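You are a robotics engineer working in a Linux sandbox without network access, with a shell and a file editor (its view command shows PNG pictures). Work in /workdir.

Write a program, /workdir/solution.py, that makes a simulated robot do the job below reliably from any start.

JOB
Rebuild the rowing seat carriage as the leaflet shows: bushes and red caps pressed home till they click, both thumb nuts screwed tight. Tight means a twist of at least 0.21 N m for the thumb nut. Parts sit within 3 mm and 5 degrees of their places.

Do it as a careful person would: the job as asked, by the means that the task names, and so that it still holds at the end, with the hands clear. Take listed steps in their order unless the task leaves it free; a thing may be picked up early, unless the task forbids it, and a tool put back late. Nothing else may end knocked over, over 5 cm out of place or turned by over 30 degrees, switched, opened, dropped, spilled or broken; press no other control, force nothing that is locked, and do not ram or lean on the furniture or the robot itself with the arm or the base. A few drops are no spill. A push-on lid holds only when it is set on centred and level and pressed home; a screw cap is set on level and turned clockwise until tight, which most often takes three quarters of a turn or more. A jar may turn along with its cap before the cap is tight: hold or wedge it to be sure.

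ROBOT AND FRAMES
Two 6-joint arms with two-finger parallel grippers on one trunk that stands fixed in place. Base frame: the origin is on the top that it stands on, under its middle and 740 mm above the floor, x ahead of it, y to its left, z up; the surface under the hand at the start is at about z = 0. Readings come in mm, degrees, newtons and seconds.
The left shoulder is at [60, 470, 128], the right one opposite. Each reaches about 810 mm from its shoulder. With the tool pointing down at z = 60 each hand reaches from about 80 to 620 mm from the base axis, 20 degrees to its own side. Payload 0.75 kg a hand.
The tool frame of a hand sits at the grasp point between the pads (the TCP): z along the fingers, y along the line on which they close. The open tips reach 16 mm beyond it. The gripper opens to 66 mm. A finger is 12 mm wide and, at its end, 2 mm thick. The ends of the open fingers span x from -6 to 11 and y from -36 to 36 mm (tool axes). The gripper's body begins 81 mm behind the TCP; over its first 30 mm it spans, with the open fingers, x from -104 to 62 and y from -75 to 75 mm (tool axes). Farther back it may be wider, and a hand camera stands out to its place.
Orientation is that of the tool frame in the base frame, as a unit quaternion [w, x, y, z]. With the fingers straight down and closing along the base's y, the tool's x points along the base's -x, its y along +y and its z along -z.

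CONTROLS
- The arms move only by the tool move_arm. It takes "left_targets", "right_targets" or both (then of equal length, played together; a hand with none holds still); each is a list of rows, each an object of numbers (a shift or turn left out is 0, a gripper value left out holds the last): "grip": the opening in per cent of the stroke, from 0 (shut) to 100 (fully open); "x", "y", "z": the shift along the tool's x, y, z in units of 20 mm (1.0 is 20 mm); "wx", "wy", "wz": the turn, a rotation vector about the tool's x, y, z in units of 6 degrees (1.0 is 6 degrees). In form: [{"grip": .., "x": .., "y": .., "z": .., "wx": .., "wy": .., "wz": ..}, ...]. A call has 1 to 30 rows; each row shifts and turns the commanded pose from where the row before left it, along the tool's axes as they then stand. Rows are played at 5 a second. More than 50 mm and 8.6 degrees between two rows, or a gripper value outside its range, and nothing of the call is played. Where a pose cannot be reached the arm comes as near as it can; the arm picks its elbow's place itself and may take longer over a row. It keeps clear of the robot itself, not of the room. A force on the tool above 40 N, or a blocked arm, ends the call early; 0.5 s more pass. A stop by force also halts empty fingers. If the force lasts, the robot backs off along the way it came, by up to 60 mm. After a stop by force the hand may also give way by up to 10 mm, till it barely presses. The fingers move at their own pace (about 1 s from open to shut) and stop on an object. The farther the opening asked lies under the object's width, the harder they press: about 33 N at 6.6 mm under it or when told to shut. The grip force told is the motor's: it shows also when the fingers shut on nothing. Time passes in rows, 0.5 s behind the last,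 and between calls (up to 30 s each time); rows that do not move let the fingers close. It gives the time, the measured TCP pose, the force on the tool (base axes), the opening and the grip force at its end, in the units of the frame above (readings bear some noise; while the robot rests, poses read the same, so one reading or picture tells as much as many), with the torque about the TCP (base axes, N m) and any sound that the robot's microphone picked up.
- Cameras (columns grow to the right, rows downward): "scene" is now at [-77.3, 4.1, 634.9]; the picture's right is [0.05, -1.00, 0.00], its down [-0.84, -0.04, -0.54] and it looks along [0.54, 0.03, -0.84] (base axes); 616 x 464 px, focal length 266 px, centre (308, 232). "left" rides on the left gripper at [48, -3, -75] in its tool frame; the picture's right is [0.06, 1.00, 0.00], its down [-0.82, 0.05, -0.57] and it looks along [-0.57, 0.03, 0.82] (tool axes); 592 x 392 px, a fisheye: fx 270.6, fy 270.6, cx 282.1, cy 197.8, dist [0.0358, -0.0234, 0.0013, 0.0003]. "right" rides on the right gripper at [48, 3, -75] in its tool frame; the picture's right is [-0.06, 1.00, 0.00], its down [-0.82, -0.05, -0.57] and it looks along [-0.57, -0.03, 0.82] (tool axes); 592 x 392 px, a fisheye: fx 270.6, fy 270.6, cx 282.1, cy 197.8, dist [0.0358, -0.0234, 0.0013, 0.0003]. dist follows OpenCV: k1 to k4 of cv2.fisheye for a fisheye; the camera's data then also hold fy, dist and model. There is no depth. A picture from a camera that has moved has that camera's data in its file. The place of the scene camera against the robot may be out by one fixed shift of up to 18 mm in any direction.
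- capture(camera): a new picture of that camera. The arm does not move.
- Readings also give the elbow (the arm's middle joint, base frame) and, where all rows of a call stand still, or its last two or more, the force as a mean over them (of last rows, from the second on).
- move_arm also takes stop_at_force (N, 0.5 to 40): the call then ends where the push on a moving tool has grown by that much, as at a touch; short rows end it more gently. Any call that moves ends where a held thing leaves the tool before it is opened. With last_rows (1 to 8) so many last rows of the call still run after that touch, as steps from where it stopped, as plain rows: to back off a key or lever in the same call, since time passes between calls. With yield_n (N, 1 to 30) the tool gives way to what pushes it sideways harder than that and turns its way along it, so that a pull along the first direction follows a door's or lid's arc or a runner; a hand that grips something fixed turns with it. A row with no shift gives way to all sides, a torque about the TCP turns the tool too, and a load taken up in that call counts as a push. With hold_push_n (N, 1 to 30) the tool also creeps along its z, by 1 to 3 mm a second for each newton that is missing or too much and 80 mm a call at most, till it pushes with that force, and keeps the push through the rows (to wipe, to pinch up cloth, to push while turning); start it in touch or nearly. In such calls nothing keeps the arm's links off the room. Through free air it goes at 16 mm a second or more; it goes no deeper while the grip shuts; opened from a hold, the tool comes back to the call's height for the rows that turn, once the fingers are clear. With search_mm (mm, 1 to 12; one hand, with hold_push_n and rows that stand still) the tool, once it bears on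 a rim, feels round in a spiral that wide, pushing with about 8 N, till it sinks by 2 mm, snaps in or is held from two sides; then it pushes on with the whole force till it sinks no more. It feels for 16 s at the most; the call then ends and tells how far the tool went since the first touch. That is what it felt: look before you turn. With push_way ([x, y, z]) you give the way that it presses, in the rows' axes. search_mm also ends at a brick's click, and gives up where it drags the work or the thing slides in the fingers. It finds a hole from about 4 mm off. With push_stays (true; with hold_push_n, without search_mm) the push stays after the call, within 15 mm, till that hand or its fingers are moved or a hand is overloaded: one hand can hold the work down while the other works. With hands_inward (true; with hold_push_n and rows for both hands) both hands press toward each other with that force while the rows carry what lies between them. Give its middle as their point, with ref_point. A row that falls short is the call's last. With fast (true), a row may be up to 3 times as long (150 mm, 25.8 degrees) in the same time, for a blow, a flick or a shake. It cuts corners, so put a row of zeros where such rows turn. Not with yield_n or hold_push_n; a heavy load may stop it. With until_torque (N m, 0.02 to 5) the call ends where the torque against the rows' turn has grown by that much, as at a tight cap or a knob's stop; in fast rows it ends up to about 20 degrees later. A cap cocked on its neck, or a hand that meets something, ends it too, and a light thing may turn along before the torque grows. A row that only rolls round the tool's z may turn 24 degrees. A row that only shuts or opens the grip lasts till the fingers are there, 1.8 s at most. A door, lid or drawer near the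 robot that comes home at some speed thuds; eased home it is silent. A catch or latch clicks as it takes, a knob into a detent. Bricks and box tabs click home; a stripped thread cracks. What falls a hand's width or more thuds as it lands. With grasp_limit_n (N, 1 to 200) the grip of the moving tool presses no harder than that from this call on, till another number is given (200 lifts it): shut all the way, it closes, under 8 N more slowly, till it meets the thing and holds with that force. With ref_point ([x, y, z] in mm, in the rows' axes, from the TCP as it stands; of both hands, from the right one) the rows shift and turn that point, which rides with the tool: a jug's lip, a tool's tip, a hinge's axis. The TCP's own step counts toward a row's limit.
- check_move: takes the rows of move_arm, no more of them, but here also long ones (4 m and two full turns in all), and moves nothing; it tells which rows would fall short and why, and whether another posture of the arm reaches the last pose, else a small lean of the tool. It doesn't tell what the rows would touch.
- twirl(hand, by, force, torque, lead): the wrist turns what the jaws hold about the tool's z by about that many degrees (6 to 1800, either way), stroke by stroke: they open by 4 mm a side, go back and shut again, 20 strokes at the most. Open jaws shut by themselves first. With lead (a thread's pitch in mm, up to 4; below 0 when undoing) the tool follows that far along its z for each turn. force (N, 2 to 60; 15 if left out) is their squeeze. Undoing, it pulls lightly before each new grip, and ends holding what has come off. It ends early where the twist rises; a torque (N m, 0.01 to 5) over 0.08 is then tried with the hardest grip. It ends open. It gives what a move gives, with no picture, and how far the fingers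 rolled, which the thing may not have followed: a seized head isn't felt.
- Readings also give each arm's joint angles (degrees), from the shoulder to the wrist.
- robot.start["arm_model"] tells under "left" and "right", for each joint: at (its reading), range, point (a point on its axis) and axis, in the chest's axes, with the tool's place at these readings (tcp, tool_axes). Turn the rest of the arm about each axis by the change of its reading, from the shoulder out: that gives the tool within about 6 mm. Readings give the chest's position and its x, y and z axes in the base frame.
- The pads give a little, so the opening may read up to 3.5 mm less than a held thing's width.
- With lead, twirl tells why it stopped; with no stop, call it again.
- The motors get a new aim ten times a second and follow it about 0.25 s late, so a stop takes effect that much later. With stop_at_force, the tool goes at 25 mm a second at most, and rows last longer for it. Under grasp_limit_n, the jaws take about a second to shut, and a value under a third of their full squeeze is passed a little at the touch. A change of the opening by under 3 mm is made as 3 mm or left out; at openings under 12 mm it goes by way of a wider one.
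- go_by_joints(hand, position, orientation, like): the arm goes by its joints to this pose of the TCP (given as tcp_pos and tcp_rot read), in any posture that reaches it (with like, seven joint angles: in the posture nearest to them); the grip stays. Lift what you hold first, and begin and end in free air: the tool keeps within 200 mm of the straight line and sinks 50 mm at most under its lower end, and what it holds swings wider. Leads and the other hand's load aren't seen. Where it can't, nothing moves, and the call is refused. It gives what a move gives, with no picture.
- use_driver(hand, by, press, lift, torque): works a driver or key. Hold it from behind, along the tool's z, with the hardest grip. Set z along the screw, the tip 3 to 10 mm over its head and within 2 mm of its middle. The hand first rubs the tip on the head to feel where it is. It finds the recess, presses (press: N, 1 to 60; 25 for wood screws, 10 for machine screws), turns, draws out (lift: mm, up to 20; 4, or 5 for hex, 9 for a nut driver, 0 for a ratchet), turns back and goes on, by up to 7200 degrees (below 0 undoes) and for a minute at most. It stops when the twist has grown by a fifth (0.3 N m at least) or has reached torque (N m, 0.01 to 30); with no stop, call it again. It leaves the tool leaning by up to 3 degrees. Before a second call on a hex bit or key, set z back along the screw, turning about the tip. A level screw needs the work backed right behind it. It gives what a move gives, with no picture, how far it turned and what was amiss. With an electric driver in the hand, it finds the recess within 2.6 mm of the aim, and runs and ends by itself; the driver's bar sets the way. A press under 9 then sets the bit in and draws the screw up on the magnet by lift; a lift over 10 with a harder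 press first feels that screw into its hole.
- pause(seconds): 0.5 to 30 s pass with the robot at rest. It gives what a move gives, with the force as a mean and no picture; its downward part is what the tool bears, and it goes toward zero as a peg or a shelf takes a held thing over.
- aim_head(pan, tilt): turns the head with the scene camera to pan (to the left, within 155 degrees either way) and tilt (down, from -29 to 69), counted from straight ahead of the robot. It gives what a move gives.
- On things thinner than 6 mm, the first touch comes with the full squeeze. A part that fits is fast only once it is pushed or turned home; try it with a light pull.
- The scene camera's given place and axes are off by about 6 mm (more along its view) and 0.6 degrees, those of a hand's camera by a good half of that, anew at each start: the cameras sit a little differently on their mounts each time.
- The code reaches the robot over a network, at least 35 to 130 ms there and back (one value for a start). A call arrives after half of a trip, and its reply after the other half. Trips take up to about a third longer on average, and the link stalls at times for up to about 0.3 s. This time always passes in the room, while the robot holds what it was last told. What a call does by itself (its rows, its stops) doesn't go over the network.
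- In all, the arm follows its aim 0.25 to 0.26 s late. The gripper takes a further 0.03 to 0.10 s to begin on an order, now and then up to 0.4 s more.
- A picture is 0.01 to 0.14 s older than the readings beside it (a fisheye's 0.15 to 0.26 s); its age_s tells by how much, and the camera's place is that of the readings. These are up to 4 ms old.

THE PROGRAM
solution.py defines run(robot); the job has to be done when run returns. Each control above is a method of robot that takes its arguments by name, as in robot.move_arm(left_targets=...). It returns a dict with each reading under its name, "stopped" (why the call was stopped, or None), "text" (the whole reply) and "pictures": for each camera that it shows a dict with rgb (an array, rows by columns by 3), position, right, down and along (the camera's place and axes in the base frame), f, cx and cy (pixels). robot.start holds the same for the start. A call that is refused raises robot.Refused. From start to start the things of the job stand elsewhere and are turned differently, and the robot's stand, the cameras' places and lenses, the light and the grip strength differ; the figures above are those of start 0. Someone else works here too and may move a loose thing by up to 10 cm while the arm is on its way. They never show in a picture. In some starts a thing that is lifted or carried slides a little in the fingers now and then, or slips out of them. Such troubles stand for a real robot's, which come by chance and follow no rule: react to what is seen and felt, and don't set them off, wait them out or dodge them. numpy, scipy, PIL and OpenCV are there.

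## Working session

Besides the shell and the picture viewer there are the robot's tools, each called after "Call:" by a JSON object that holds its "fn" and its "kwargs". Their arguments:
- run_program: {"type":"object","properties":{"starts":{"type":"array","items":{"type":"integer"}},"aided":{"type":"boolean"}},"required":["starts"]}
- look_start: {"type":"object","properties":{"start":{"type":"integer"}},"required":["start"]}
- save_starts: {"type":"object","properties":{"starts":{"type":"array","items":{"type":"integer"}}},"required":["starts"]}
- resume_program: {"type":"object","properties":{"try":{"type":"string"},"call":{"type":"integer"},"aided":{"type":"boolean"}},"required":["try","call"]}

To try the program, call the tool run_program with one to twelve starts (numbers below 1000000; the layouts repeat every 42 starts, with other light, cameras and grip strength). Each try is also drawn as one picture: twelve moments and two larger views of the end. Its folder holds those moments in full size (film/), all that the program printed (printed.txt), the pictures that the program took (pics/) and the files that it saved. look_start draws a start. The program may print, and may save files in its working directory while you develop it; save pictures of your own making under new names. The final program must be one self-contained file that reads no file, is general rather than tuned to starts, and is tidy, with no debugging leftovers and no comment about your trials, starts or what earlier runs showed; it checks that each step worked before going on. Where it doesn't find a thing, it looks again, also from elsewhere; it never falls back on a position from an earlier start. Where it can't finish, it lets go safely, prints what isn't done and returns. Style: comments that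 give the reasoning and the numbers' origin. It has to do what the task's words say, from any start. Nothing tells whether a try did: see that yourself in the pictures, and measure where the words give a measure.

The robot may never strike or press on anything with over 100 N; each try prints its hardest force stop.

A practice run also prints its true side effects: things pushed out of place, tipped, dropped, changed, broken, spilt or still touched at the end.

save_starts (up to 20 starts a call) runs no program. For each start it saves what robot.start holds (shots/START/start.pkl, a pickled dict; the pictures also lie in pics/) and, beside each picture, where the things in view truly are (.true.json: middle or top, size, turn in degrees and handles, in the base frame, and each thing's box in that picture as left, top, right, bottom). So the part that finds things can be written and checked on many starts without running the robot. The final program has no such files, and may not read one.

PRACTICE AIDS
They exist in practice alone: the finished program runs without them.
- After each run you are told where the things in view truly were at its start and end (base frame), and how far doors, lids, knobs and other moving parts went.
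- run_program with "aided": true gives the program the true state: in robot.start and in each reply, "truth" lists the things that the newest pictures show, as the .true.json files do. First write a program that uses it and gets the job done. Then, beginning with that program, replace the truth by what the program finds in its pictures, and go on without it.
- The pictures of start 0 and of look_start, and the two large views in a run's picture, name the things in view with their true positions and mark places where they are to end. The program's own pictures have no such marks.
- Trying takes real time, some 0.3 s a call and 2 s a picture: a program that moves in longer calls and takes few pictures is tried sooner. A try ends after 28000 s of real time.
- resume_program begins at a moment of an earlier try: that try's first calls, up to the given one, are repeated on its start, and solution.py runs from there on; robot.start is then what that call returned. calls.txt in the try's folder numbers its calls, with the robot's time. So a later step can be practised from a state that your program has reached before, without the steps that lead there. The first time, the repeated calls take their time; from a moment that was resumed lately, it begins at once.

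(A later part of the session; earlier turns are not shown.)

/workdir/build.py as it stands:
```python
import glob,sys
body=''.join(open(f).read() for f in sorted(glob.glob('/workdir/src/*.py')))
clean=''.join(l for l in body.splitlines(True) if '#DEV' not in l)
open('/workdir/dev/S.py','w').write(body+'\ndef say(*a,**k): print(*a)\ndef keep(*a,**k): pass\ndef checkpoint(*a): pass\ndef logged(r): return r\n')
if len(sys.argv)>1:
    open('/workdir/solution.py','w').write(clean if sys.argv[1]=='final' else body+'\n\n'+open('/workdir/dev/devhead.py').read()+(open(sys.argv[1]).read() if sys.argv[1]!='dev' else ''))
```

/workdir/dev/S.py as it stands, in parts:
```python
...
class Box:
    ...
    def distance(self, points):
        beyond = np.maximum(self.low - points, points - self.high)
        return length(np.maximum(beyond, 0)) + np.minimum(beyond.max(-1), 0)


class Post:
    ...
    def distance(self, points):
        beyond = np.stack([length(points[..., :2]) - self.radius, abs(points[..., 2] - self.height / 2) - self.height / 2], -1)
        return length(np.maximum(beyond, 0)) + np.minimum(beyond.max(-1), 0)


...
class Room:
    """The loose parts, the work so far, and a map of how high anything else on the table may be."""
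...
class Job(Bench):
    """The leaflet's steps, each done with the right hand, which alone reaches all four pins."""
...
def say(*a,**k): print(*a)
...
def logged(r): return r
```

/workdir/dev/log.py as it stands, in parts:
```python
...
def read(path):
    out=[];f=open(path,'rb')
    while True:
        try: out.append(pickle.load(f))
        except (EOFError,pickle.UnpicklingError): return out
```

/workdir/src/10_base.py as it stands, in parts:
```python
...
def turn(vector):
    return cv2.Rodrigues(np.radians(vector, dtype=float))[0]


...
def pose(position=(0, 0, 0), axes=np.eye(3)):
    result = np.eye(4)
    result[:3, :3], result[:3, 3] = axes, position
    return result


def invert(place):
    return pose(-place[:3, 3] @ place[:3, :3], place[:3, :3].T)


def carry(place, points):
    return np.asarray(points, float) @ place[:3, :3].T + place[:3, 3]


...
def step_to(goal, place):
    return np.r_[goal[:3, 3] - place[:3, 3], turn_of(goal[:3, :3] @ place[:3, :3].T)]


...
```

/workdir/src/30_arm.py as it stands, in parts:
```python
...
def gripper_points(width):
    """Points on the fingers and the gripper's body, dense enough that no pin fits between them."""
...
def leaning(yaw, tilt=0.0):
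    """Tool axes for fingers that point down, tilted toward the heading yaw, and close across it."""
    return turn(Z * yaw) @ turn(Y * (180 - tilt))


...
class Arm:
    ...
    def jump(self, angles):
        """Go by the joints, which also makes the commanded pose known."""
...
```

```bash
cd /workdir; cat dev/log.py; grep -E "candidate|TROUBLE|thread|OFFSET|hand over|stroke" runs/018_start6/notes.txt | cut -c1-220; echo; grep -E "candidate|TROUBLE|thread|OFFSET|hand over|stroke" runs/018_start23/notes.txt | cut -c1-220
```

```text
import pickle,time
class Log:
    """Records every call and reply of a practice run."""
    def __init__(s,robot):
        s.r=robot; s.start=robot.start; s.Refused=robot.Refused; s.f=open('log.pkl','wb'); pickle.dump(('start',{},robot.start),s.f)
        s.n=0; s.t=0; s.pics=0; s.truth=None
    def __getattr__(s,n):
        f=getattr(s.r,n)
        def g(**k):
            try: r=f(**k)
            except s.Refused as e:
                s.n+=1; pickle.dump((n,k,{'refused':str(e)}),s.f); raise
            s.n+=1; s.t=r.get('time_s',s.t); s.pics+=n=='capture'; s.truth=r.get('truth')
            pickle.dump((n,k,r),s.f); s.f.flush(); return r
        return g
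def read(path):
    out=[];f=open(path,'rb')
    while True:
        try: out.append(pickle.load(f))
        except (EOFError,pickle.UnpicklingError): return out
[18 p7 t43] OFFSET 3.01 0.00
[18 p7 t43] candidate thumb nut 0.06 right [ 144.8 -112.8   12.5] [0. 0. 1.] 0.93 106.65 0
[20 p8 t49] candidate thumb nut -5.96 right [ 148.  -112.    12.5] [0. 0. 1.] 0.79 106.19 0
[22 p9 t51] candidate thumb nut 3.08 left [313.5  74.2  12.5] [0. 0. 1.] 0.93 -57.36 0
[25 p10 t60] candidate thumb nut -2.95 left [313.5  73.5  12.5] [0. 0. 1.] 0.82 -57.41 0
[32 p12 t68] hand over 0.07 (array([200.,  60.,   0.]), 300)
[38 p13 t76] candidate thumb nut 0.06 right [ 148.  -112.    12.5] [0. 0. 1.] 0.79 106.19 0
[42 p14 t86] candidate thumb nut -5.92 right [ 187.2 -152.    12.5] [0. 0. 1.] 0.82 68.19 0
[59 p17 t116]    thread 199.39 None [  7.7  74.1 102.1]
[74 p20 t142] TROUBLE the thumb nut is not on its pin
[76 p21 t147] candidate thumb nut -19.28 right [255.2 -61.5  40.5] [0. 0. 1.] 0.96 34.45 0
[78 p22 t154] candidate thumb nut -4.02 right [255.2 -64.8  40.5] [0. 0. 1.] 0.61 34.28 0
[96 p25 t187]    thread 198.95 None [ 12.2  71.7 101.3]
[109 p28 t210] TROUBLE the thumb nut is not on its pin
[111 p29 t215] candidate thumb nut 3.07 right [244.8  68.   12.5] [0. 0. 1.] 0.65 -18.95 0
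[113 p30 t224] candidate thumb nut -5.01 right [248.8  68.   12.5] [0. 0. 1.] 0.51 70.67 0
[130 p33 t257]    thread 199.26 None [ 15.1  72.4 100.9]
[143 p36 t279] TROUBLE the thumb nut is not on its pin
[145 p37 t285] candidate thumb nut 3.13 left [376.  162.5  12.5] [0. 0. 1.] 0.71 -59.22 0
[147 p38 t294] candidate thumb nut -2.99 left [382.2 164.   12.5] [0. 0. 1.] 0.53 -58.52 0
[154 p40 t303] hand over 0.10 (array([180., -20.,   0.]), 270)
[159 p41 t312] candidate thumb nut 0.01 right [179.6 -20.7  12.5] [0. 0. 1.] 2.00 60.09 0
[162 p42 t322] candidate thumb nut -5.94 right [181.5 -21.8  12.5] [0. 0. 1.] 0.51 74.83 0
[177 p45 t348]    thread 162.28 None [11.8 71.2 92.6]
[190 p48 t372] TROUBLE the thumb nut is not on its pin
[192 p49 t378] candidate thumb nut 3.40 left [312.  137.5  12.5] [0. 0. 1.] 0.59 -52.84 0
[194 p50 t387] candidate thumb nut -2.97 left [317.5 139.2  12.5] [0. 0. 1.] 0.51 -67.10 0
[201 p52 t396] hand over 0.13 (array([200.,  60.,   0.]), 270)
[207 p53 t406] candidate thumb nut 0.09 right [198.8  57.5  12.5] [0. 0. 1.] 2.00 105.26 0
[211 p54 t416] candidate thumb nut 2.91 left [200.8  60.8  15.3] [0.3 1.  0. ] 0.63 75.00 -40
[214 p55 t426] candidate thumb nut 26.66 right [ 668.  -545.5   12.5] [0. 0. 1.] 0.56 -22.08 12
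[217 p56 t436] candidate thumb nut 49.99 right [ 472.  -551.2   15.3] [0.9 0.5 0. ] 0.46 30.00 -40
[219 p57 t439] candidate thumb nut 50.90 left [200.8  60.8  15.3] [0.3 1.  0. ] 0.63 75.00 -40
[222 p58 t447] candidate thumb nut 3.12 left [198.5  48.   15.3] [-0.7  0.7  0. ] 0.63 135.00 -40
[225 p59 t459] candidate thumb nut 55.98 right [461.5   2.5  15.3] [1. 0. 0.] 0.53 180.00 -24
[231 p61 t481] candidate thumb nut 42.65 right [  99.2 -384.    15.3] [0.3 1.  0. ] 0.45 75.00 -40
[233 p62 t488] candidate thumb nut 31.84 right [  31.3 -383.2   15.3] [-0.5  0.9  0. ] 0.40 120.00 -40
[235 p63 t492] candidate thumb nut 40.55 right [ 107.2 -380.8   15.3] [-1.   0.3  0. ] 0.43 165.00 -40
[237 p64 t496] candidate thumb nut 41.58 right [  26.3 -380.1   15.1] [ 0.7 -0.7  0.1] 0.40 134.09 -40
[240 p65 t506] TROUBLE the arm is in its own way
[246 p66 t517] candidate thumb nut 30.34 right [ 666.5 -544.8   12.5] [0. 0. 1.] 0.54 -22.03 12
[249 p67 t525] candidate thumb nut 42.68 right [  99.2 -384.    15.3] [0.3 1.  0. ] 0.45 75.00 -40
[251 p68 t530] candidate thumb nut 36.81 right [ 105.  -382.5   15.3] [0.5 0.9 0. ] 0.39 60.00 0
[253 p69 t533] candidate thumb nut 31.87 right [ 103.3 -383.4   15.2] [-0.7 -0.7 -0.1] 0.39 47.08 -12
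[256 p70 t541] TROUBLE the arm is in its own way
[262 p71 t549] candidate thumb nut 26.83 right [ 668.  -545.5   12.5] [0. 0. 1.] 0.55 -22.08 12
[267 p73 t562] candidate thumb nut 42.64 right [  99.2 -384.    15.3] [0.3 1.  0. ] 0.45 75.00 -40
[269 p74 t568] candidate thumb nut 40.25 right [ 105.8 -383.2   15.3] [0.5 0.9 0. ] 0.37 60.00 -40
[271 p75 t571] candidate thumb nut 41.87 right [  31.3 -384.    15.3] [-0.5  0.9  0. ] 0.38 120.00 -24
[273 p76 t575] candidate thumb nut 41.90 right [ 104.2 -377.5   14.5] [-0.7 -0.7  0.2] 0.37 -135.20 0
[276 p77 t589] TROUBLE the arm is in its own way
[283 p78 t604] candidate thumb nut 30.09 right [ 668.8 -545.5   12.5] [0. 0. 1.] 0.55 -22.07 12
[288 p80 t616] candidate thumb nut 69.00 right [ 668.  -545.5   12.5] [0. 0. 1.] 0.55 -22.08 12
[300 p86 t647] candidate thumb nut 8.90 left [192.8  60.   15.3] [0.3 1.  0. ] 0.73 75.00 -40
[303 p87 t656] candidate thumb nut 3.05 left [200.   49.5  15.3] [-0.9  0.5  0. ] 0.68 150.00 -40
[306 p88 t668] candidate thumb nut 1.36 right [199.8  49.3  14.4] [ 0.9 -0.4  0.1] 0.68 155.09 36
[310 p89 t682] candidate thumb nut 26.60 right [336.  112.   15.3] [1. 0. 0.] 0.38 180.00 -40
[312 p90 t686] candidate thumb nut -5.79 right [196.   56.   12.5] [0. 0. 1.] 0.60 75.50 0
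[320 p92 t699] hand over 0.43 (array([200.,  60.,   0.]), 150)
[326 p93 t709] candidate thumb nut 0.17 right [203.4  58.1  12.5] [0. 0. 1.] 2.00 89.81 0
[329 p94 t713] candidate thumb nut 3.70 left [204.   62.5  15.3] [0. 1. 0.] 0.70 90.00 -40
[332 p95 t724] candidate thumb nut 26.89 right [ 668.  -545.5   12.5] [0. 0. 1.] 0.55 -22.08 12
[335 p96 t734] candidate thumb nut 51.70 left [204.   62.5  15.3] [0. 1. 0.] 0.70 90.00 -40
[338 p97 t742] candidate thumb nut -5.94 right [201.5  52.8  12.5] [0. 0. 1.] 0.61 74.85 0
[356 p100 t779]    thread 117.03 None [12.7 71.9 91.4]
[364 p100 t792]    stroke 430.30 True False 28.30 4.00
[378 p103 t818] TROUBLE the thumb nut is not on its pin

[18 p7 t42] OFFSET 2.77 0.00
[18 p7 t42] candidate thumb nut 0.01 right [  43.2 -240.    12.5] [0. 0. 1.] 0.98 79.17 0
[20 p8 t48] candidate thumb nut -5.99 right [  42.5 -236.8   12.5] [0. 0. 1.] 0.89 79.29 0
[37 p11 t78]    thread 200.48 None [  5.5  66.8 104.2]
[49 p14 t94] TROUBLE the thumb nut is not on its pin
[51 p15 t100] candidate thumb nut 2.88 right [ 85.8 -32.8  12.5] [0. 0. 1.] 0.80 26.63 0
[53 p16 t107] candidate thumb nut -4.41 right [ 88.8 -32.   12.5] [0. 0. 1.] 0.68 206.24 0
[70 p19 t143]    thread 200.48 None [ 14.4  71.8 102.9]
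[76 p19 t153]    stroke 472.54 True False 28.60 7.00
[81 p19 t163]    stroke 786.09 True False 28.40 8.00
[87 p19 t174]    stroke 1100.09 True False 28.40 5.00
[93 p19 t185]    stroke 1413.15 True False 28.40 7.00
[103 p19 t203]    stroke 1733.73 False True 28.30 57.00
[106 p20 t206] OFFSET 0.00 10.93
[106 p20 t206] candidate thumb nut 14.65 left [-0.8 74.5 15.3] [0.5 0.9 0. ] 0.38 60.00 -40
[110 p21 t218] candidate thumb nut 12.78 left [79.  58.2 15.3] [0.9 0.5 0. ] 0.46 30.00 -40
[112 p22 t221] candidate thumb nut 22.15 right [105.8   2.5  15.3] [-0.5  0.9  0. ] 0.39 120.00 0
[115 p23 t231] candidate thumb nut -5.15 right [104.   -3.2  12.5] [0. 0. 1.] 0.55 69.61 0
[117 p24 t234] candidate thumb nut 9.42 left [ 6.2 46.5 15.3] [0.3 1.  0. ] 0.50 255.00 48
[120 p25 t246] candidate thumb nut 15.24 right [83.2 31.2 15.3] [1. 0. 0.] 0.41 0.00 -40
[123 p26 t258] candidate thumb nut 17.88 left [ 6.2 46.5 15.3] [0.3 1.  0. ] 0.50 255.00 48
[126 p27 t268] candidate thumb nut 9.56 left [102.5   0.   15.3] [-0.3  1.   0. ] 0.67 285.00 48
[128 p28 t275] candidate thumb nut 50.08 right [  27.2 -380.    15.3] [1.  0.3 0. ] 0.46 15.00 -40
[131 p29 t285] candidate thumb nut 51.86 right [ 109.5 -384.    15.3] [0.5 0.9 0. ] 0.39 60.00 -40
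[133 p30 t288] candidate thumb nut 26.30 right [ 166.5 -183.2   15.3] [-1.   0.3  0. ] 0.40 165.00 -40
[135 p31 t293] candidate thumb nut 37.04 right [  42.5 -380.    15.3] [-0.3  1.   0. ] 0.40 105.00 -40
[137 p32 t298] candidate thumb nut 37.33 right [ 166.5 -183.2   15.3] [-1.   0.3  0. ] 0.40 165.00 -40
[139 p33 t302] candidate thumb nut 52.91 left [148.  438.5  15.3] [1. 0. 0.] 0.46 0.00 -40
[142 p34 t312] candidate thumb nut 57.51 left [102.5   0.   15.3] [-0.3  1.   0. ] 0.67 285.00 48
[144 p35 t316] candidate thumb nut 4.54 left [76.  48.  15.3] [0.5 0.9 0. ] 0.48 60.00 -40
[146 p36 t323] candidate thumb nut 9.41 left [104.   -2.5  15.3] [-0.3  1.   0. ] 0.49 285.00 48
[152 p37 t337] TROUBLE the arm is in its own way
[157 p38 t346] candidate thumb nut 6.85 right [100.8  -3.2  12.5] [0. 0. 1.] 0.64 160.01 12
[159 p39 t357] candidate thumb nut -4.01 right [107.2  -4.8  12.5] [0. 0. 1.] 0.50 114.20 0
[175 p42 t386]    thread 199.95 None [ 15.5 -69.   92.4]
[187 p45 t405] TROUBLE the thumb nut is not on its pin
[191 p46 t411] candidate thumb nut 15.87 right [293.8 -74.5  12.5] [0. 0. 1.] 0.84 164.42 0
[193 p47 t423] candidate thumb nut 10.23 right [283.  -73.5  43.4] [-1.   0.3  0. ] 0.59 345.00 -24
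[195 p48 t430] candidate thumb nut 9.82 right [281.9 -75.5  44.2] [ 0.8 -0.5 -0.2] 0.59 -30.97 -24
[202 p50 t440] hand over 6.26 (array([  40., -140.,    0.]), 300)
[207 p51 t450] candidate thumb nut 5.83 right [  39.6 -139.2   15.3] [ 0.5 -0.9  0. ] 2.00 -61.27 -40
[210 p52 t453] candidate thumb nut 50.17 right [  28.  -380.    15.3] [1.  0.3 0. ] 0.46 15.00 -40
[212 p53 t458] candidate thumb nut 48.49 right [ 108.8 -383.2   15.3] [0.5 0.9 0. ] 0.38 60.00 -40
[214 p54 t461] candidate thumb nut 26.30 right [ 165.5 -183.2   15.3] [-1.   0.3  0. ] 0.39 165.00 -40
[216 p55 t466] candidate thumb nut 37.51 right [ 165.5 -183.2   15.3] [-1.   0.3  0. ] 0.39 165.00 -40
[218 p56 t469] candidate thumb nut 9.58 right [  43.2 -150.5   15.3] [-0.7  0.7  0. ] 0.55 315.00 -40
[221 p57 t477] candidate thumb nut 52.84 left [148.  438.5  15.3] [1. 0. 0.] 0.47 0.00 -40
[224 p58 t486] candidate thumb nut 52.97 left [356.8 464.   15.3] [-0.9  0.5  0. ] 0.47 150.00 -40
[226 p59 t492] candidate thumb nut 53.35 right [ 152.  -413.5   15.3] [-1.   0.3  0. ] 0.38 165.00 -40
[229 p60 t504] candidate thumb nut 58.66 right [  43.2 -150.5   15.3] [-0.7  0.7  0. ] 0.55 315.00 -40
[232 p61 t512] candidate thumb nut 9.41 right [  44.8 -154.2   15.3] [-0.5  0.9  0. ] 0.52 300.00 -40
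[234 p62 t515] candidate thumb nut -0.22 right [  44.2 -154.6   16.1] [ 0.6 -0.8 -0. ] 0.52 -56.42 -40
[236 p63 t517] candidate thumb nut 9.91 right [  45.8 -153.2   16.1] [-0.5  0.8 -0.3] 0.52 301.94 -24
[238 p64 t520] candidate thumb nut 60.00 left [-120.   532.8   15.3] [1. 0. 0.] 0.60 180.00 -12
[241 p65 t532] candidate thumb nut 54.16 left [-106.5  422.5   15.3] [1. 0. 0.] 0.41 180.00 0
[244 p66 t546] candidate thumb nut 54.38 left [-105.8  512.8   15.3] [1.  0.3 0. ] 0.46 195.00 0
[247 p67 t560] candidate thumb nut 63.79 left [-105.8  512.8   15.3] [1.  0.3 0. ] 0.46 195.00 0
[249 p68 t563] candidate thumb nut 37.41 left [-57.8 516.8  15.3] [0. 1. 0.] 0.36 270.00 48
[250 p68 t568] TROUBLE the arm is in its own way
[254 p69 t579] candidate thumb nut 15.49 right [  40.  -147.2   15.3] [-0.5  0.9  0. ] 0.96 300.00 -40
[256 p70 t586] candidate thumb nut 50.17 right [  28.  -380.    15.3] [1.  0.3 0. ] 0.46 15.00 -40
[258 p71 t591] candidate thumb nut 51.72 right [ 112.  -382.5   15.3] [-1.   0.3  0. ] 0.40 165.00 -40
[260 p72 t597] candidate thumb nut 17.67 right [ -92.8 -428.    15.3] [-0.3  1.   0. ] 0.52 105.00 -40
[262 p73 t600] candidate thumb nut 11.19 right [-104.  -427.2   15.3] [1.  0.3 0. ] 0.42 195.00 0
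[265 p74 t610] TROUBLE the arm is in its own way
[271 p75 t623] candidate thumb nut 15.49 right [  40.  -147.2   15.3] [-0.5  0.9  0. ] 0.96 300.00 -40
[274 p76 t632] candidate thumb nut 50.17 right [  28.  -380.    15.3] [1.  0.3 0. ] 0.46 15.00 -40
[276 p77 t637] candidate thumb nut 51.55 right [ 108.8 -383.2   15.3] [0.5 0.9 0. ] 0.40 60.00 -40
[278 p78 t640] candidate thumb nut 26.27 right [ 166.5 -185.    15.3] [-0.9  0.5  0. ] 0.39 150.00 -40
[280 p79 t645] candidate thumb nut 37.56 right [ 166.5 -185.    15.3] [-0.9  0.5  0. ] 0.39 150.00 -40
[282 p80 t652] candidate thumb nut 52.89 left [148.  438.5  15.3] [1. 0. 0.] 0.46 0.00 -40
[285 p81 t662] candidate thumb nut 59.98 left [-120.   532.8   15.3] [1. 0. 0.] 0.60 180.00 -12
[288 p82 t671] candidate thumb nut 36.14 left [-70.2 517.5  15.3] [0. 1. 0.] 0.39 90.00 -40
[289 p82 t673] TROUBLE the arm is in its own way
[292 p83 t681] candidate thumb nut 15.49 right [  40.  -147.2   15.3] [-0.5  0.9  0. ] 0.96 300.00 -40
[294 p84 t689] candidate thumb nut 50.17 right [  25.  -381.5   15.3] [1.  0.3 0. ] 0.46 15.00 -40
[296 p85 t694] candidate thumb nut 51.58 right [  46.2 -379.2   15.3] [0. 1. 0.] 0.40 90.00 -40
[298 p86 t699] candidate thumb nut 10.14 right [ -96.8 -428.    15.3] [-0.7  0.7  0. ] 0.43 135.00 -40
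[300 p87 t702] candidate thumb nut -0.47 right [-111.2 -439.2   15.3] [-0.9  0.5  0. ] 0.42 150.00 -40
[301 p87 t704] TROUBLE the arm is in its own way
[306 p88 t713] candidate thumb nut 15.49 right [  40.  -147.2   15.3] [-0.5  0.9  0. ] 0.96 300.00 -40
[308 p89 t721] candidate thumb nut 50.17 right [  28.  -380.    15.3] [1.  0.3 0. ] 0.46 15.00 -40
[310 p90 t726] candidate thumb nut 52.26 right [ 108.8 -383.2   15.3] [0.5 0.9 0. ] 0.37 60.00 -40
[312 p91 t729] candidate thumb nut 18.63 right [ 156.  -180.8   15.3] [1. 0. 0.] 0.36 0.00 -40
[314 p92 t733] candidate thumb nut 30.51 right [ 156.  -180.8   15.3] [1. 0. 0.] 0.36 0.00 -40
[316 p93 t736] candidate thumb nut 53.00 left [148.  438.5  15.3] [1. 0. 0.] 0.46 0.00 -40
[319 p94 t743] candidate thumb nut 53.03 left [357.5 464.8  15.3] [-0.9  0.5  0. ] 0.47 150.00 -40
[321 p95 t749] candidate thumb nut 60.21 left [-120.   532.8   15.3] [1. 0. 0.] 0.60 180.00 -40
[323 p96 t756] candidate thumb nut 43.69 left [-120.8  500.8   15.3] [0.7 0.7 0. ] 0.36 45.00 -40
[325 p97 t762] candidate thumb nut 55.78 left [-120.8  500.8   15.3] [0.7 0.7 0. ] 0.36 45.00 -40
[327 p98 t764] candidate thumb nut 60.74 right [ 156.8 -432.8   15.3] [1. 0. 0.] 0.43 0.00 -24
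[330 p99 t771] candidate thumb nut 40.49 right [ 112.  -388.8   15.3] [0.5 0.9 0. ] 0.38 60.00 -40
[332 p100 t775] candidate thumb nut 62.90 left [637.5 525.5  15.3] [0.3 1.  0. ] 0.47 255.00 -40
[337 p102 t789] candidate thumb nut 42.01 right [  37.5 -144.8   12.5] [0. 0. 1.] 0.96 108.96 0
[357 p112 t837] candidate thumb nut 25.20 right [76.8 24.8 15.3] [-0.5  0.9  0. ] 0.39 120.00 36
[359 p113 t840] candidate thumb nut 45.20 right [-4.8 67.2 15.3] [-1.   0.3  0. ] 0.40 165.00 -12
[377 p120 t882] candidate thumb nut 53.22 right [82.5 42.2 15.3] [1.  0.3 0. ] 0.41 15.00 -40
[380 p121 t891] candidate thumb nut 10.39 left [224.8   4.   43.4] [0.7 0.7 0. ] 0.38 45.00 -40
[383 p122 t901] candidate thumb nut 21.82 left [224.8   4.   43.4] [0.7 0.7 0. ] 0.38 45.00 -40
[395 p126 t932] TROUBLE the arm is in its own way
[404 p127 t946] candidate thumb nut 15.49 right [  40.  -147.2   15.3] [-0.5  0.9  0. ] 0.95 300.00 -40
[406 p128 t954] candidate thumb nut 50.17 right [  28.  -380.    15.3] [1.  0.3 0. ] 0.46 15.00 -40
[408 p129 t959] candidate thumb nut 52.12 right [ 112.8 -382.5   15.3] [-1.   0.3  0. ] 0.38 165.00 -40
[410 p130 t965] candidate thumb nut 17.79 right [ -92.  -428.    15.3] [-0.3  1.   0. ] 0.51 105.00 -40
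[412 p131 t968] candidate thumb nut 13.64 right [-103.2 -427.2   15.3] [1.  0.3 0. ] 0.45 15.00 0
[415 p132 t979] TROUBLE the arm is in its own way
```

```bash
cd /workdir/dev; python3 -c "
from log import read
L=read('../runs/018_start16/log.pkl')
for i in (84,85,95,96,108,109,110,111,112):
    n,k,r=L[i]
    print(i,n,{a:b for a,b in k.items() if 'targets' not in a}, len(k.get('right_targets',[])))
    t=r['text'].splitlines()
    print('   ',[l for l in t if not l.startswith(('left','chest','head'))])
"; cd ..; for i in 0 1 2 3 4 5 6 7 8 9; do echo "== $i"; grep -E "TROUBLE|Traceback" runs/016_start$i/notes.txt | cut -c1-120; tail -1 runs/016_start$i/notes.txt | cut -c1-100; done
```

```text
84 move_arm {} 8
    ['time_s: 162.4', 'right_tcp_pos: [42.3, -79.6, 47.9]', 'right_tcp_rot: [0.02, 0.074, 0.997, 0.013]', 'right_force: [1.6, 0.6, 1.1]', 'right_torque: [-0.06, 0.0, 0.07]', 'right_width: 43.0', 'right_grip_force: 0.1', 'right_joint angles: [93.9, 14.1, 0.0, 107.4, -3.0, 57.3, 103.9]', 'right_elbow: [50.9, -339.0, 404.0]', "right joints allow a turn about the tool's z of: [70.0, -10.0]"]
85 move_arm {'stop_at_force': 8.0} 6
    ['time_s: 163.6', 'right_tcp_pos: [43.9, -80.5, 37.2]', 'right_tcp_rot: [0.025, 0.075, 0.997, 0.004]', 'right_force: [0.4, -0.2, 1.0]', 'right_torque: [0.02, 0.02, 0.0]', 'right_width: 43.0', 'right_grip_force: 0.1', 'right_joint angles: [93.9, 15.6, 0.0, 107.6, -3.5, 56.8, 104.3]', 'right_elbow: [51.1, -332.0, 401.0]', "right hand out of reach, approached as far as the arm can: row 3 (row 3: the arm would meet the robot's body; short by 4.0 mm and 0.0 degrees)", "right joints allow a turn about the tool's z of: [70.0, 0.0]"]
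95 move_arm {} 3
    ['time_s: 185.3', 'right_tcp_pos: [39.6, -79.6, 46.2]', 'right_tcp_rot: [-0.013, 0.997, -0.071, 0.022]', 'right_force: [-0.4, 0.8, 0.9]', 'right_torque: [-0.06, -0.03, -0.02]', 'right_width: 43.0', 'right_grip_force: 0.1', 'right_joint angles: [94.4, 14.4, 0.0, 107.5, -3.3, 57.1, -75.6]', 'right_elbow: [50.1, -338.0, 404.0]', "right joints allow a turn about the tool's z of: [20.0, -10.0]"]
96 move_arm {'stop_at_force': 8.0} 6
    ['time_s: 186.6', 'right_tcp_pos: [39.3, -79.5, 39.1]', 'right_tcp_rot: [-0.009, 0.997, -0.069, 0.022]', 'right_force: [0.0, 0.2, 0.2]', 'right_torque: [-0.06, 0.02, -0.01]', 'right_width: 43.0', 'right_grip_force: 0.0', 'right_joint angles: [94.4, 15.4, 0.0, 107.5, -3.3, 56.5, -75.9]', 'right_elbow: [49.2, -333.0, 402.1]', "right hand out of reach, approached as far as the arm can: row 3 (row 3: the arm would meet the robot's body; short by 4.0 mm and 0.0 degrees)", "right joints allow a turn about the tool's z of: [20.0, 0.0]"]
108 move_arm {} 5
    ['time_s: 213.4', 'right_tcp_pos: [43.5, -80.9, 48.0]', 'right_tcp_rot: [0.015, 0.455, 0.89, 0.017]', 'right_force: [-0.7, 0.2, 1.4]', 'right_torque: [0.0, -0.02, 0.05]', 'right_width: 43.0', 'right_grip_force: 0.1', 'right_joint angles: [93.7, 14.1, 0.0, 107.5, -2.8, 57.6, 149.2]', 'right_elbow: [52.0, -340.1, 405.1]', "right joints allow a turn about the tool's z of: [20.0, -90.0]"]
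109 move_arm {'stop_at_force': 8.0} 6
    ['time_s: 215.1', 'right_tcp_pos: [43.2, -80.0, 27.3]', 'right_tcp_rot: [0.019, 0.45, 0.893, 0.008]', 'right_force: [-0.3, 0.3, 1.2]', 'right_torque: [-0.06, 0.01, -0.04]', 'right_width: 43.0', 'right_grip_force: 0.0', 'right_joint angles: [93.7, 17.0, 0.0, 107.7, -2.8, 55.6, 148.7]', 'right_elbow: [51.0, -325.9, 397.9]', "right joints allow a turn about the tool's z of: [20.0, -40.0]"]
110 move_arm {} 1
    ['time_s: 216.1', 'right_tcp_pos: [43.2, -80.2, 27.1]', 'right_tcp_rot: [0.02, 0.45, 0.893, 0.008]', 'right_force: [0.4, 0.1, 3.9]', 'right_mean force: [-0.72, 0.03, 3.44]', 'right_torque: [0.08, -0.01, -0.04]', 'right_width: 28.5', 'right_grip_force: 32.7', 'right_joint angles: [93.7, 17.0, 0.0, 107.7, -2.8, 55.6, 148.7]', 'right_elbow: [51.0, -325.9, 397.9]', "right joints allow a turn about the tool's z of: [20.0, -50.0]"]
111 move_arm {} 4
    ['time_s: 217.5', 'right_tcp_pos: [44.0, -80.3, 50.7]', 'right_tcp_rot: [0.014, 0.451, 0.892, 0.02]', 'right_force: [-0.1, 0.5, -2.7]', 'right_torque: [0.04, 0.04, 0.0]', 'right_width: 28.5', 'right_grip_force: 33.1', 'right_joint angles: [93.6, 13.7, 0.0, 107.5, -3.0, 57.7, 148.7]', 'right_elbow: [52.0, -341.0, 405.0]', "right joints allow a turn about the tool's z of: [20.0, -150.0]"]
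112 capture {'camera': 'right'} 0
    ['taken']
== 0
[248 p59 t460] TROUBLE the fingers met something above the guide roller
[480 p111 t1448] TROUBLE the thumb nut is not on its pin
[562 p135 t1629] TROUBLE the thumb nut is not on its pin
[599 p146 t1704] TROUBLE no room to look from
[604 p148 t1716] TROUBLE no room to look from
[658 p163 t1812] TROUBLE no room to look from
[685 p172 t1907] TROUBLE the thumb nut is not on its pin
[716 p181 t2012] TROUBLE the thumb nut is not on its pin
[741 p189 t2092] TROUBLE the thumb nut is not on its pin
[741 p189 t2092] TROUBLE the thumb nut is not on its pin
== 1
[235 p52 t424] TROUBLE the guide roller does not go home
[274 p56 t483] TROUBLE the guide roller does not go home
[349 p69 t605] TROUBLE the guide roller does not go home
[389 p73 t665] TROUBLE the guide roller does not go home
[429 p77 t724] TROUBLE the guide roller does not go home
[469 p81 t783] TROUBLE the guide roller does not go home
[509 p85 t841] TROUBLE the guide roller does not go home
[548 p89 t898] TROUBLE the guide roller does not go home
[588 p93 t956] TROUBLE the guide roller does not go home
[628 p97 t1016] TROUBLE the guide roller does not go home
[628 p97 t1016] TROUBLE the guide roller does not go home
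== 2
[117 p32 t225] TROUBLE the fingers met something above the seat roller
[452 p110 t982] TROUBLE the thumb nut is not on its pin
[535 p135 t1130] TROUBLE no room to look from
[564 p145 t1192] TROUBLE no room to look from
[578 p149 t1232] TROUBLE the fingers missed the thumb nut
[603 p158 t1295] TROUBLE no room to look from
[621 p165 t1349] TROUBLE no room to look from
[685 p189 t1473] TROUBLE the fingers met something above the thumb nut
[734 p205 t1558] TROUBLE no room to look from
[734 p205 t1558] TROUBLE no room to look from
== 3
[100 p27 t198] TROUBLE the fingers met something above the seat roller
[305 p67 t538] TROUBLE the guide roller does not go home
[500 p149 t778] TROUBLE no thumb nut is found within reach
[619 p178 t990] TROUBLE the thumb nut is not on its pin
[633 p182 t1028] TROUBLE the fingers missed the thumb nut
[740 p213 t1285] TROUBLE the thumb nut is not on its pin
[766 p221 t1387] TROUBLE the thumb nut is not on its pin
[857 p247 t1565] TROUBLE no room to look from
[883 p256 t1666] TROUBLE the thumb nut is not on its pin
[901 p262 t1715] TROUBLE the arm does not get where it should
[901 p262 t1715] TROUBLE the arm does not get where it should
== 4
[379 p94 t697] TROUBLE the thumb nut is not on its pin
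[467 p118 t868] TROUBLE the thumb nut is not on its pin
[563 p146 t1055] TROUBLE the thumb nut is not on its pin
[577 p151 t1089] TROUBLE the frame is not seen where it was
[598 p159 t1157] TROUBLE the thumb nut is not on its pin
[765 p211 t1452] TROUBLE could not get a good hold of a thumb nut
[836 p235 t1607] TROUBLE the thumb nut is not on its pin
[978 p278 t1848] TROUBLE could not get a good hold of a thumb nut
[978 p278 t1848] TROUBLE could not get a good hold of a thumb nut
== 5
[185 p47 t402] TROUBLE the bronze bush does not go over its pin
[379 p86 t775] TROUBLE the guide roller does not go home
[413 p90 t833] TROUBLE the guide roller does not go home
[445 p94 t887] TROUBLE the guide roller does not go home
[477 p98 t940] TROUBLE the guide roller does not go home
[510 p102 t996] TROUBLE the guide roller does not go home
[645 p132 t1251] TROUBLE the arm does not get where it should
[812 p166 t2180]    check 0.90 [-0.3  0.9 -0.1  0.1 -0.1 -0. ]
== 6
[326 p80 t586] TROUBLE the guide roller does not go home
[444 p112 t793] TROUBLE the thumb nut is not on its pin
[471 p121 t856] TROUBLE no room to look from
[532 p140 t976] TROUBLE no room to look from
[622 p166 t1141] TROUBLE the fingers met something above the thumb nut
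[763 p217 t1272] TROUBLE no thumb nut is found within reach
[786 p220 t1305] TROUBLE the arm does not get where it should
[808 p227 t1338] TROUBLE no room to look from
[917 p259 t1548] TROUBLE no room to look from
[917 p259 t1548] TROUBLE no room to look from
== 7
[196 p48 t416] TROUBLE the bronze bush does not go over its pin
[366 p82 t704] TROUBLE the guide roller does not go home
[400 p86 t762] TROUBLE the guide roller does not go home
[432 p90 t815] TROUBLE the guide roller does not go home
[467 p94 t873] TROUBLE the guide roller does not go home
[501 p98 t928] TROUBLE the guide roller does not go home
[534 p102 t985] TROUBLE the guide roller does not go home
[567 p106 t1040] TROUBLE the guide roller does not go home
[599 p110 t1095] TROUBLE the guide roller does not go home
[599 p110 t1095] TROUBLE the guide roller does not go home
== 8
[335 p74 t574] TROUBLE the guide roller does not go home
[372 p78 t632] TROUBLE the guide roller does not go home
[411 p82 t692] TROUBLE the guide roller does not go home
[450 p86 t751] TROUBLE the guide roller does not go home
[484 p90 t805] TROUBLE the guide roller does not go home
[520 p94 t862] TROUBLE the guide roller does not go home
[558 p98 t920] TROUBLE the guide roller does not go home
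[596 p102 t978] TROUBLE the guide roller does not go home
[596 p102 t978] TROUBLE the guide roller does not go home
== 9
[35 p13 t83] TROUBLE the fingers missed the spacer ring
[337 p89 t703] TROUBLE no room to look from
[346 p93 t722] TROUBLE no room to look from
[360 p99 t766] TROUBLE no room to look from
[477 p130 t1286] TROUBLE the fingers met something above the thumb nut
[544 p148 t1522] TROUBLE the push cap is not on its pin
[554 p151 t1548] TROUBLE the fingers met something above the push cap
[585 p160 t1606] TROUBLE the frame is not seen where it was
[620 p171 t1659]    check 0.97 [ 0.5  0.2  0.1  0.  -0.1  0. ]
```

```bash
cd /workdir; cat src/45_parts.py src/47_plate.py
```

```text
# ------------------------------------------------------------------ the round parts

class Kind(Post):
    """A kind of round part. Its axes: origin in the middle of its underside, z up its bore.

    profile lists (radius, height) from within the bore, over the underside, up the outside and in over the top.
    holds tells how high the fingertips take it when it stands upright and, unless both ends are alike,
    upside down. side is how far its axis is off upright when it lies, flutes the depth of a knob's eight hollows.
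    """

    def __init__(self, name, tint, holds, profile, side=90.0, flutes=0.0):
        self.name, self.tint, self.holds, self.side, self.flutes = name, tint, holds, side, flutes
        self.profile = np.array(profile, float)
        super().__init__(*self.profile.max(0))
        self.outside = self.profile[self.profile[:, 1].argmin() + 1:self.profile[:, 1].argmax() + 1]
        self.reversible = len(holds) == 1
        self.widths = 2 * (self.outside[:, 0].min() + 0.8), 2 * self.radius
        self.opening = 2 * self.radius + 12     # of the fingers that are to take it
        self.mesh = self.fluted(self.profile[:, :1], spokes(48))[..., None] * spokes(48) + self.profile[:, None, 1:] * Z
        self.round_way = np.roll(self.mesh, -1, 1) - self.mesh
        self.rims = self.mesh + self.round_way / 2
        self.normals = unit(np.cross(self.round_way[1:] + self.round_way[:-1], np.diff(self.rims, axis=0)))

    def fluted(self, radius, points):
        """A radius of the profile, less the knob's hollow in the direction of these points."""
        wave = np.sin(4 * np.arctan2(points[..., 1], points[..., 0]))
        return radius - self.flutes * wave ** 2 * (radius > 10)

    def rise(self, axis):
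        """How high its middle is above the surface on which it rests with this axis."""
        return (self.profile[:, 0] * length(axis[:2]) - (self.profile[:, 1] - self.height / 2) * axis[2]).max()

    def contains(self, points):
        """Whether points lie well within the part's material."""
        radius = self.fluted(np.interp(points[..., 2], self.outside[:, 1], self.outside[:, 0], 0, 0), points)
        off_axis, off_middle = length(points[..., :2]), abs(points[..., 2] - self.height / 2)
        return (off_axis < radius - 0.2) & (off_axis > self.profile[-1, 0] + 0.3) & (off_middle < self.height / 2 - 0.9)

    def edges(self, place):
        """The outline and the dark mouth of the bore, for a camera in which the part has this pose."""
        eye = invert(place)[:3, 3]
        facing = ((eye - self.rims[:-1]) * self.normals).sum(-1) > 0
        folds = facing[:-1] != facing[1:]
        folds[0] = facing[1]
        if self.profile[-1, 0] > 0:
            folds[-1] = facing[-2]
        found = [Edges(self.rims[1:-1][folds], unit(self.round_way[1:-1][folds]),
                       (self.normals[:-1] + self.normals[1:])[folds])]
        for i, j in np.argwhere((facing != np.roll(facing, 1, 1)) & (np.diff(self.profile[:, 1]) > 3)[:, None]):
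            found.append(straight(self.mesh[i, j], self.mesh[i + 1, j],
                                  self.normals[i, j] + self.normals[i, j - 1], 2.5, 1))
        edges = joined(found)
        toward = edges.points[:, None] + np.geomspace(1, 60, 24)[:, None] * unit(eye - edges.points)[:, None]
        return Edges(*(part[~self.contains(toward).any(1)] for part in edges))


def bored(low_bore, outside, high_bore=0.0):
    """A profile from its outside and its bores; their mouths have a chamfer of 0.8 mm."""
    top = outside[-1][1]
    mouth = [(high_bore + 0.8, top), (high_bore, top - 0.8), (high_bore, top - 2)] if high_bore else [(0, top)]
    return [(low_bore, 2), (low_bore, 0.8), (low_bore + 0.8, 0), *outside, *mouth]


def tube(outer, bore, height):
    return bored(bore, [(outer - 0.8, 0), (outer, 0.8), (outer, height - 0.8), (outer - 0.8, height)], bore)


RING = Kind("spacer ring", "black", [1.5], tube(11, 6.5, 8))
SEAT_ROLLER = Kind("seat roller", "white", [28, 28],
                   bored(6.5, [(24.2, 0), (24.8, 0.8), (23, 6), (23, 44), (24.8, 49), (24.2, 49.7)], 9.9))
BUSH = Kind("bronze bush", "bronze", [9, 8.5],
            bored(6.5, [(8.2, 0), (9, 0.8), (9, 12), (13.3, 12.01), (14, 12.7), (14, 15.3), (13.3, 16)], 6.5), side=67)
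GUIDE_ROLLER = Kind("guide roller", "blue", [7], tube(16, 4.5, 22))
SLEEVE = Kind("spacer sleeve", "black", [22], tube(8, 4.5, 40))
NUT = Kind("thumb nut", "black", [13, 1.5],
           bored(3.4, [(8, 0), (8, 8.5), (15.35, 13.4), (15.35, 23.9), (14.2, 25)]), flutes=1.43)
CAP = Kind("push cap", "red", [4, 4], bored(4, [(9, 0), (9, 13.5), (6.5, 16)]))
KINDS = [RING, SEAT_ROLLER, BUSH, GUIDE_ROLLER, SLEEVE, NUT, CAP]


def likeness(view, tint):
    """From 0 to 1, how much each pixel has a part's colour."""
    red, yellow, light = cv2.split(view.tones)
    warm = red + yellow
    if tint == "grey":
        return greyness(view) * ramp(light, -1.3, -0.9)
    if tint == "blue":
        return ramp(-warm, 0.55, 0.95)
    if tint == "red":
        return ramp(red, 0.2, 0.45) * ramp(red - yellow, 0.2, 0.45)
    if tint == "bronze":
        return ramp(yellow + 0.3 * np.clip(-light, 0, 1), 0.2, 0.45) * ramp(yellow - red, -0.15, 0)
    if tint == "white":
        return ramp(0.2 * light - warm, 0.1, 0.25) * ramp(light, -0.55, -0.2) * ramp(-warm, 1.0, 0.8)
    return ramp(-light - 0.6 * np.clip(warm, -0.5, 0.5), 0.35, 0.75) * ramp(abs(warm + 0.15), 0.75, 0.55)


def match(view, like, kind, middles, axis=Z):
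    """How well a part would fit the picture at each of these places: its colour within, and not without."""
    sight = middles - view.pose[:3, 3]
    # The margin is a pixel, or the change in size that 8 mm of error in range would make.
    margin = np.maximum(1.1 * length(sight) / view.focal[0], 1 + 8 * kind.radius / length(sight) / 2)[:, None, None]
    across = unit(np.cross(sight, axis + 1e-3 * X))
    ways = (spokes(14)[:, :1] * across[:, None] + spokes(14)[:, 1:2] * np.cross(across, unit(sight))[:, None])
    along = ways @ axis
    radial = ways - along[..., None] * axis
    profile = kind.outside - [0, kind.height / 2]
    extreme = profile[(length(radial)[..., None] * profile[:, 0] + along[..., None] * profile[:, 1]).argmax(-1)]
    rim = extreme[..., :1] * unit(radial) + extreme[..., 1:] * axis
    rim, ways = (np.hstack([a, (a + np.roll(a, 1, 1)) / 2]) for a in (rim, ways))
    inner, outer, around = (view.project(middles[:, None] + rim + k * margin * ways) for k in (-1, 1, 3))
    seen = sample(view.usable, inner) * sample(view.usable, outer)
    contrast = ((sample(like, inner) - sample(like, outer)) * seen).sum(1) / np.maximum(seen.sum(1), 20)
    # Parts rest on the table or the frame; their drawings in the leaflet and the things in the rack do not.
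    return contrast * np.maximum(ramp(sample(view.table, around).mean(1), 0, 0.4), middles[:, 2] > DECK)


def spot(view, kind, ground, attitudes, least=0.35):
    """Parts of this kind that rest on the ground points with one of these sets of axes, as (score, pose)."""
    like = likeness(view, kind.tint)
    rough = cv2.dilate(like * view.usable, np.ones((5, 5)))
    rises = [kind.rise(axes[:, 2]) * Z for axes in attitudes]
    probes = view.project(ground[:, None] + 0.8 * kind.height * Z + 0.7 * kind.radius * spokes(4))
    likely = sample(rough, probes).mean(1) > 0.5
    if len(attitudes) > 1:
        likely |= sample(rough, view.project(ground + rises[-1])) > 0.5
    # The leaflet, the floor and the robot are large patches of white or black; no part lies in the midst of one.
    wide = view.project(ground[:, None] + rises[0] + (kind.radius + kind.height / 2 + 8) * spokes(8))
    ground = ground[likely & (sample(like, wide).mean(1) < 0.6)]
    if not len(ground):
        return []
    scores = np.hstack([[match(view, like, kind, chunk + rise, axes[:, 2]) for axes, rise in zip(attitudes, rises)]
                        for chunk in np.array_split(ground, len(ground) // 2000 + 1)])
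    fine = np.stack(np.meshgrid(*[np.arange(-3, 3.1, 0.75)] * 2, [0]), -1).reshape(-1, 3)
    found = []
    while scores.max() > 0.5 * least and len(found) < 8:
        near = length(ground - ground[scores.max(0).argmax()]) < 1.2 * kind.radius + 8
        options = []
        for row in {0, *np.argsort(-scores[:, near].max(1))[:4]}:
            axes, middles = attitudes[row], ground[near][scores[row, near].argmax()] + rises[row] + fine
            refined = match(view, like, kind, middles, axes[:, 2])
            options.append((refined.max(), pose(middles[refined.argmax()] - axes[:, 2] * kind.height / 2, axes)))
        found.append(max(options, key=lambda option: option[0]))
        scores[:, near] = -1
    return [(score, place) for score, place in found if score > least]


def hub_shown(view, place):
    """For a nut at this pose: 1 if its bright steel hub is seen, -1 if it should be but is not, else 0."""
    if unit(carry(invert(place), view.pose[:3, 3]))[2] > -0.6:
        return 0
    hub, knob = (np.median(sample(view.tones[..., 2], view.project(carry(place, radius * spokes(16) + height * Z))))
                 for radius, height in ((6, 0), (12.5, 11.5)))
    return 1 if hub > knob + 0.5 else -1


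def fit_part(view, eye, part, spread, pivot=None, reaches=(7, 5, 3, 2)):
    """Refine a part's pose for a camera at the pose eye. Gives the pose and the share of its edges that fit.

    The pose is uncertain by this spread of steps, which turn about the pivot or else the part's middle.
    """
    kind, centre = part.kind, pose(part.middle if pivot is None else pivot)
    held = invert(centre) @ part.place
    mean, cov = np.zeros(6), np.diag(np.square(spread, dtype=float))
    # A knob's flutes repeat every 45 degrees, so it is tried at three turns.
    turns = [np.r_[0, 0, 0, yaw * part.axis] for yaw in ((0, -15, 15) if kind.flutes else (0,))]

    def place_of(step):
        return invert(eye) @ nudge(centre, step) @ held

    def best_from(start):
        return max((fit_edges(view, kind.edges, place_of, mean, cov, (*reaches[2:], 1.5), state=start + step)
                    for step in turns), key=merit)

    def merit(fit):
        return fit.share - 0.01 * np.square(fit.state / (np.array(spread) + 0.1)).sum()

    fit = best_from(mean)
    if fit.share < 0.8:
        start = search_edges(view, kind.edges(place_of(mean)), place_of, mean, cov, likeness(view, kind.tint), reaches)
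        fit = max(fit, best_from(start), key=merit)
    keep("part", view, eye=eye, kind=kind.name, place=part.place, spread=spread, pivot=pivot, result=eye @ place_of(fit.state), share=fit.share)  #DEV
    return eye @ place_of(fit.state), fit.share * min(fit.count / 20, 1)


# ------------------------------------------------------------------ the side plate

class Plate:
    """The side plate. Its axes: origin in the middle of its underside, x toward the flange, y along its length."""

    name, tint, flutes = "side plate", "grey", 0
    half = np.array([59.0, 95.0])
    thickness, height, hole = 3.0, 22.0, 4.4
    widths, opening = (thickness, thickness), 17.0

    def __init__(self):
        self.boxes = [Box([*-self.half, 0], [*self.half, self.thickness]),
                      Box([self.half[0] - self.thickness, -self.half[1], 0], [*self.half, self.height])]
        sheet = np.array(list(product(np.linspace(-1, 1, 7), np.linspace(-1, 1, 11), [0]))) * [*self.half, 0]
        self.hull = np.vstack([sheet, sheet[-11:] + self.height * Z])

    def distance(self, points):
        return np.minimum(*(box.distance(points) for box in self.boxes))

    def edges(self, place):
        """The outline and the holes, for a camera in which the plate has this pose."""
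        eye, ring = invert(place)[:3, 3], spokes(14)
        found = [Edges([pin.x, pin.y, self.thickness] + self.hole * ring, np.cross(Z, ring), -ring)
                 for pin in AXLES + THIN_PINS]
        for box in self.boxes:
            for start, end in combinations(box.hull, 2):
                # Of the two faces that meet in an edge of the outline, one is seen and one is not.
                faces = np.where(start == box.high, 1, -1) * (start == end)
                if abs(faces).sum() == 2 and ((eye - start) * faces > 0).sum() == 1 and length(end - start) > 5:
                    found.append(straight(start, end, faces, 6, 3.5))
        edges = joined(found)
        hidden = np.zeros(len(edges.points), bool)
        for box in self.boxes:
            entry, leave = np.sort([(end - edges.points) / (eye - edges.points + 1e-9) for end in (box.low, box.high)], 0)
            hidden |= np.maximum(entry.max(1), 0.002) < leave.min(1)
        return Edges(*(part[~hidden] for part in edges))


PLATE = Plate()
# Seen only from afar, the plate may have its flange on either side and lean on something.
ROUGH_PLATE = Box([*-PLATE.half - 8, -10], [*PLATE.half + 8, 45])


def spot_plate(view, where):
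    """Rough place and yaw of a grey sheet with wood all round it, within the cells 'where'. None if there is none."""
    pixels = view.project(GROUND + 12 * Z)
    grey = sample(likeness(view, PLATE.tint) * view.usable, pixels) * where
    wood = sample(np.maximum(view.table, brownness(view)) * view.usable, pixels)
    score, place, yaw = best_rectangle([(grey - wood, PLATE.half, 0, 1), (wood - grey, PLATE.half + 18, 16, 1)],
                                       range(-90, 90, 6))
    return pose([*place, 9], turn(Z * yaw)) if score > 0.6 else None
```

```bash
cd /workdir; cat > dev/x6.py <<'EOF'
def run(robot):
    robot=logged(robot); job=Job(robot); h=job.right
    h.jump(h.home)
    def check(tool,short=False):
        step=step_to(tool,h.command); own=step.reshape(2,3)@h.command[:3,:3]/[[20],[6]]
        row=dict(zip(("x","y","z","wx","wy","wz"),own.ravel().tolist()))
        try: r=robot.check_move(right_targets=[row])
        except robot.Refused as e: return 'REFUSED '+str(e)
        return r['text'] if not short else r
    r=check(pose([43,-80,27],leaning(-12)),True); say(r.keys(), r)
    for p,y,t in (([43,-80,27],168,0),([43,-80,27],-57,0),([43,-80,47],-12,0),([300,-80,27],0,0),([300,-80,27],170,0),([40,-147,15],300,-40),([900,0,30],0,0),([100,0,27],90,0),([100,0,27],0,0),([100,0,27],180,0)):
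        say(p,y,t,check(pose(p,leaning(y,t))))
    # map of the keep-out zone
    out=[]
    for z in (27,):
      for a in (-90,-45,0):
        for y in range(0,360,45):
            lo=None
            for rr in range(50,200,10):
                tool=pose(turn(Z*a)@X*rr+z*Z,leaning(y))
                t=check(tool); ok='body' not in t
                if ok:
                    pts=carry(tool,gripper_points(66)); g=min(s.distance(carry(invert(p),pts)).min() for p,s in Room.MAST)
                    say(a,y,rr,g,t[:100]); break
EOF
python3 build.py dev/x6.py; cat dev/t47.py | head -30
```

```text
from replay import *
import pickle
D=pickle.load(open('/workdir/tmp/moves016.pkl','rb'))
G=gripper_points(40)
for run,L in D.items():
    best=[]; shown=0
    for i,(n,k,r) in enumerate(L):
        if 'text' not in r: 
            print(run,i,r); continue
        for h in('right','left'):
            if h+'_targets' in k or k.get('hand')==h:
                T=read_pose(r,h); P=carry(T,G); d=length(P[:,:2]); j=d.argmin()
                bad=[l for l in r['text'].splitlines() if 'body' in l or 'robot' in l.lower() and 'force' not in l]
                if bad and shown<3: shown+=1; print(run,i,h,T[:3,3],heading(-T[:3,0]).round(),T[:3,2],d[j].round(),P[j],G[j],bad[0][:200])
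                if not bad: best.append((d[j].round(),i,h,P[j].round().tolist(),G[j].tolist()))
    print(run,sorted(best)[:2])
```

Call:
{"fn": "run_program", "kwargs": {"starts": [16], "aided": true}}

```text
start 16: the program ran to its end; ended at 9 s after 123 calls; force stops 0; side effects: none; picture: runs/019_start16/film.png
truly, at the start (base frame, mm): side plate middle [356.0, -416.0, 24.0], turned 8.0 degrees; spacer ring middle [426.0, 177.0, 4.0], turned -65.0 degrees; seat roller middle [-5.0, 119.0, 25.0], turned -119.0 degrees; guide roller middle [232.0, 61.0, 11.0], turned -132.0 degrees; spacer sleeve middle [244.0, 165.0, 20.0], turned -83.0 degrees; spacer ring middle [355.0, -4.0, 4.0], turned 142.0 degrees; seat roller middle [237.0, -298.0, 25.0], turned -13.0 degrees; guide roller middle [288.0, 257.0, 11.0], turned -77.0 degrees; spacer sleeve middle [176.0, 184.0, 20.0], turned 134.0 degrees; bronze bush middle [82.0, 67.0, 8.0], turned -1.0 degrees; thumb nut middle [46.0, -88.0, 13.0], turned -148.0 degrees; push cap middle [177.0, -238.0, 8.0], turned 98.0 degrees; bronze bush middle [474.0, 194.0, 8.0], turned 159.0 degrees; thumb nut middle [77.0, -272.0, 13.0], turned -58.0 degrees; push cap middle [371.0, -203.0, 8.0], turned -81.0 degrees; carriage frame middle [267.0, -130.0, 55.0], turned -90.0 degrees
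truly, at the end (base frame, mm): side plate middle [356.0, -416.0, 24.0], turned 8.0 degrees; spacer ring middle [426.0, 177.0, 4.0], turned -65.0 degrees; seat roller middle [-5.0, 119.0, 25.0], turned -119.0 degrees; guide roller middle [232.0, 61.0, 11.0], turned -132.0 degrees; spacer sleeve middle [244.0, 165.0, 20.0], turned -83.0 degrees; spacer ring middle [355.0, -4.0, 4.0], turned 142.0 degrees; seat roller middle [237.0, -298.0, 25.0], turned -13.0 degrees; guide roller middle [288.0, 257.0, 11.0], turned -77.0 degrees; spacer sleeve middle [176.0, 184.0, 20.0], turned 134.0 degrees; bronze bush middle [82.0, 67.0, 8.0], turned -1.0 degrees; thumb nut middle [46.0, -88.0, 13.0], turned -148.0 degrees; push cap middle [177.0, -238.0, 8.0], turned 98.0 degrees; bronze bush middle [474.0, 194.0, 8.0], turned 159.0 degrees; thumb nut middle [77.0, -272.0, 13.0], turned -58.0 degrees; push cap middle [371.0, -203.0, 8.0], turned -81.0 degrees; carriage frame middle [267.0, -130.0, 55.0], turned -90.0 degrees
```

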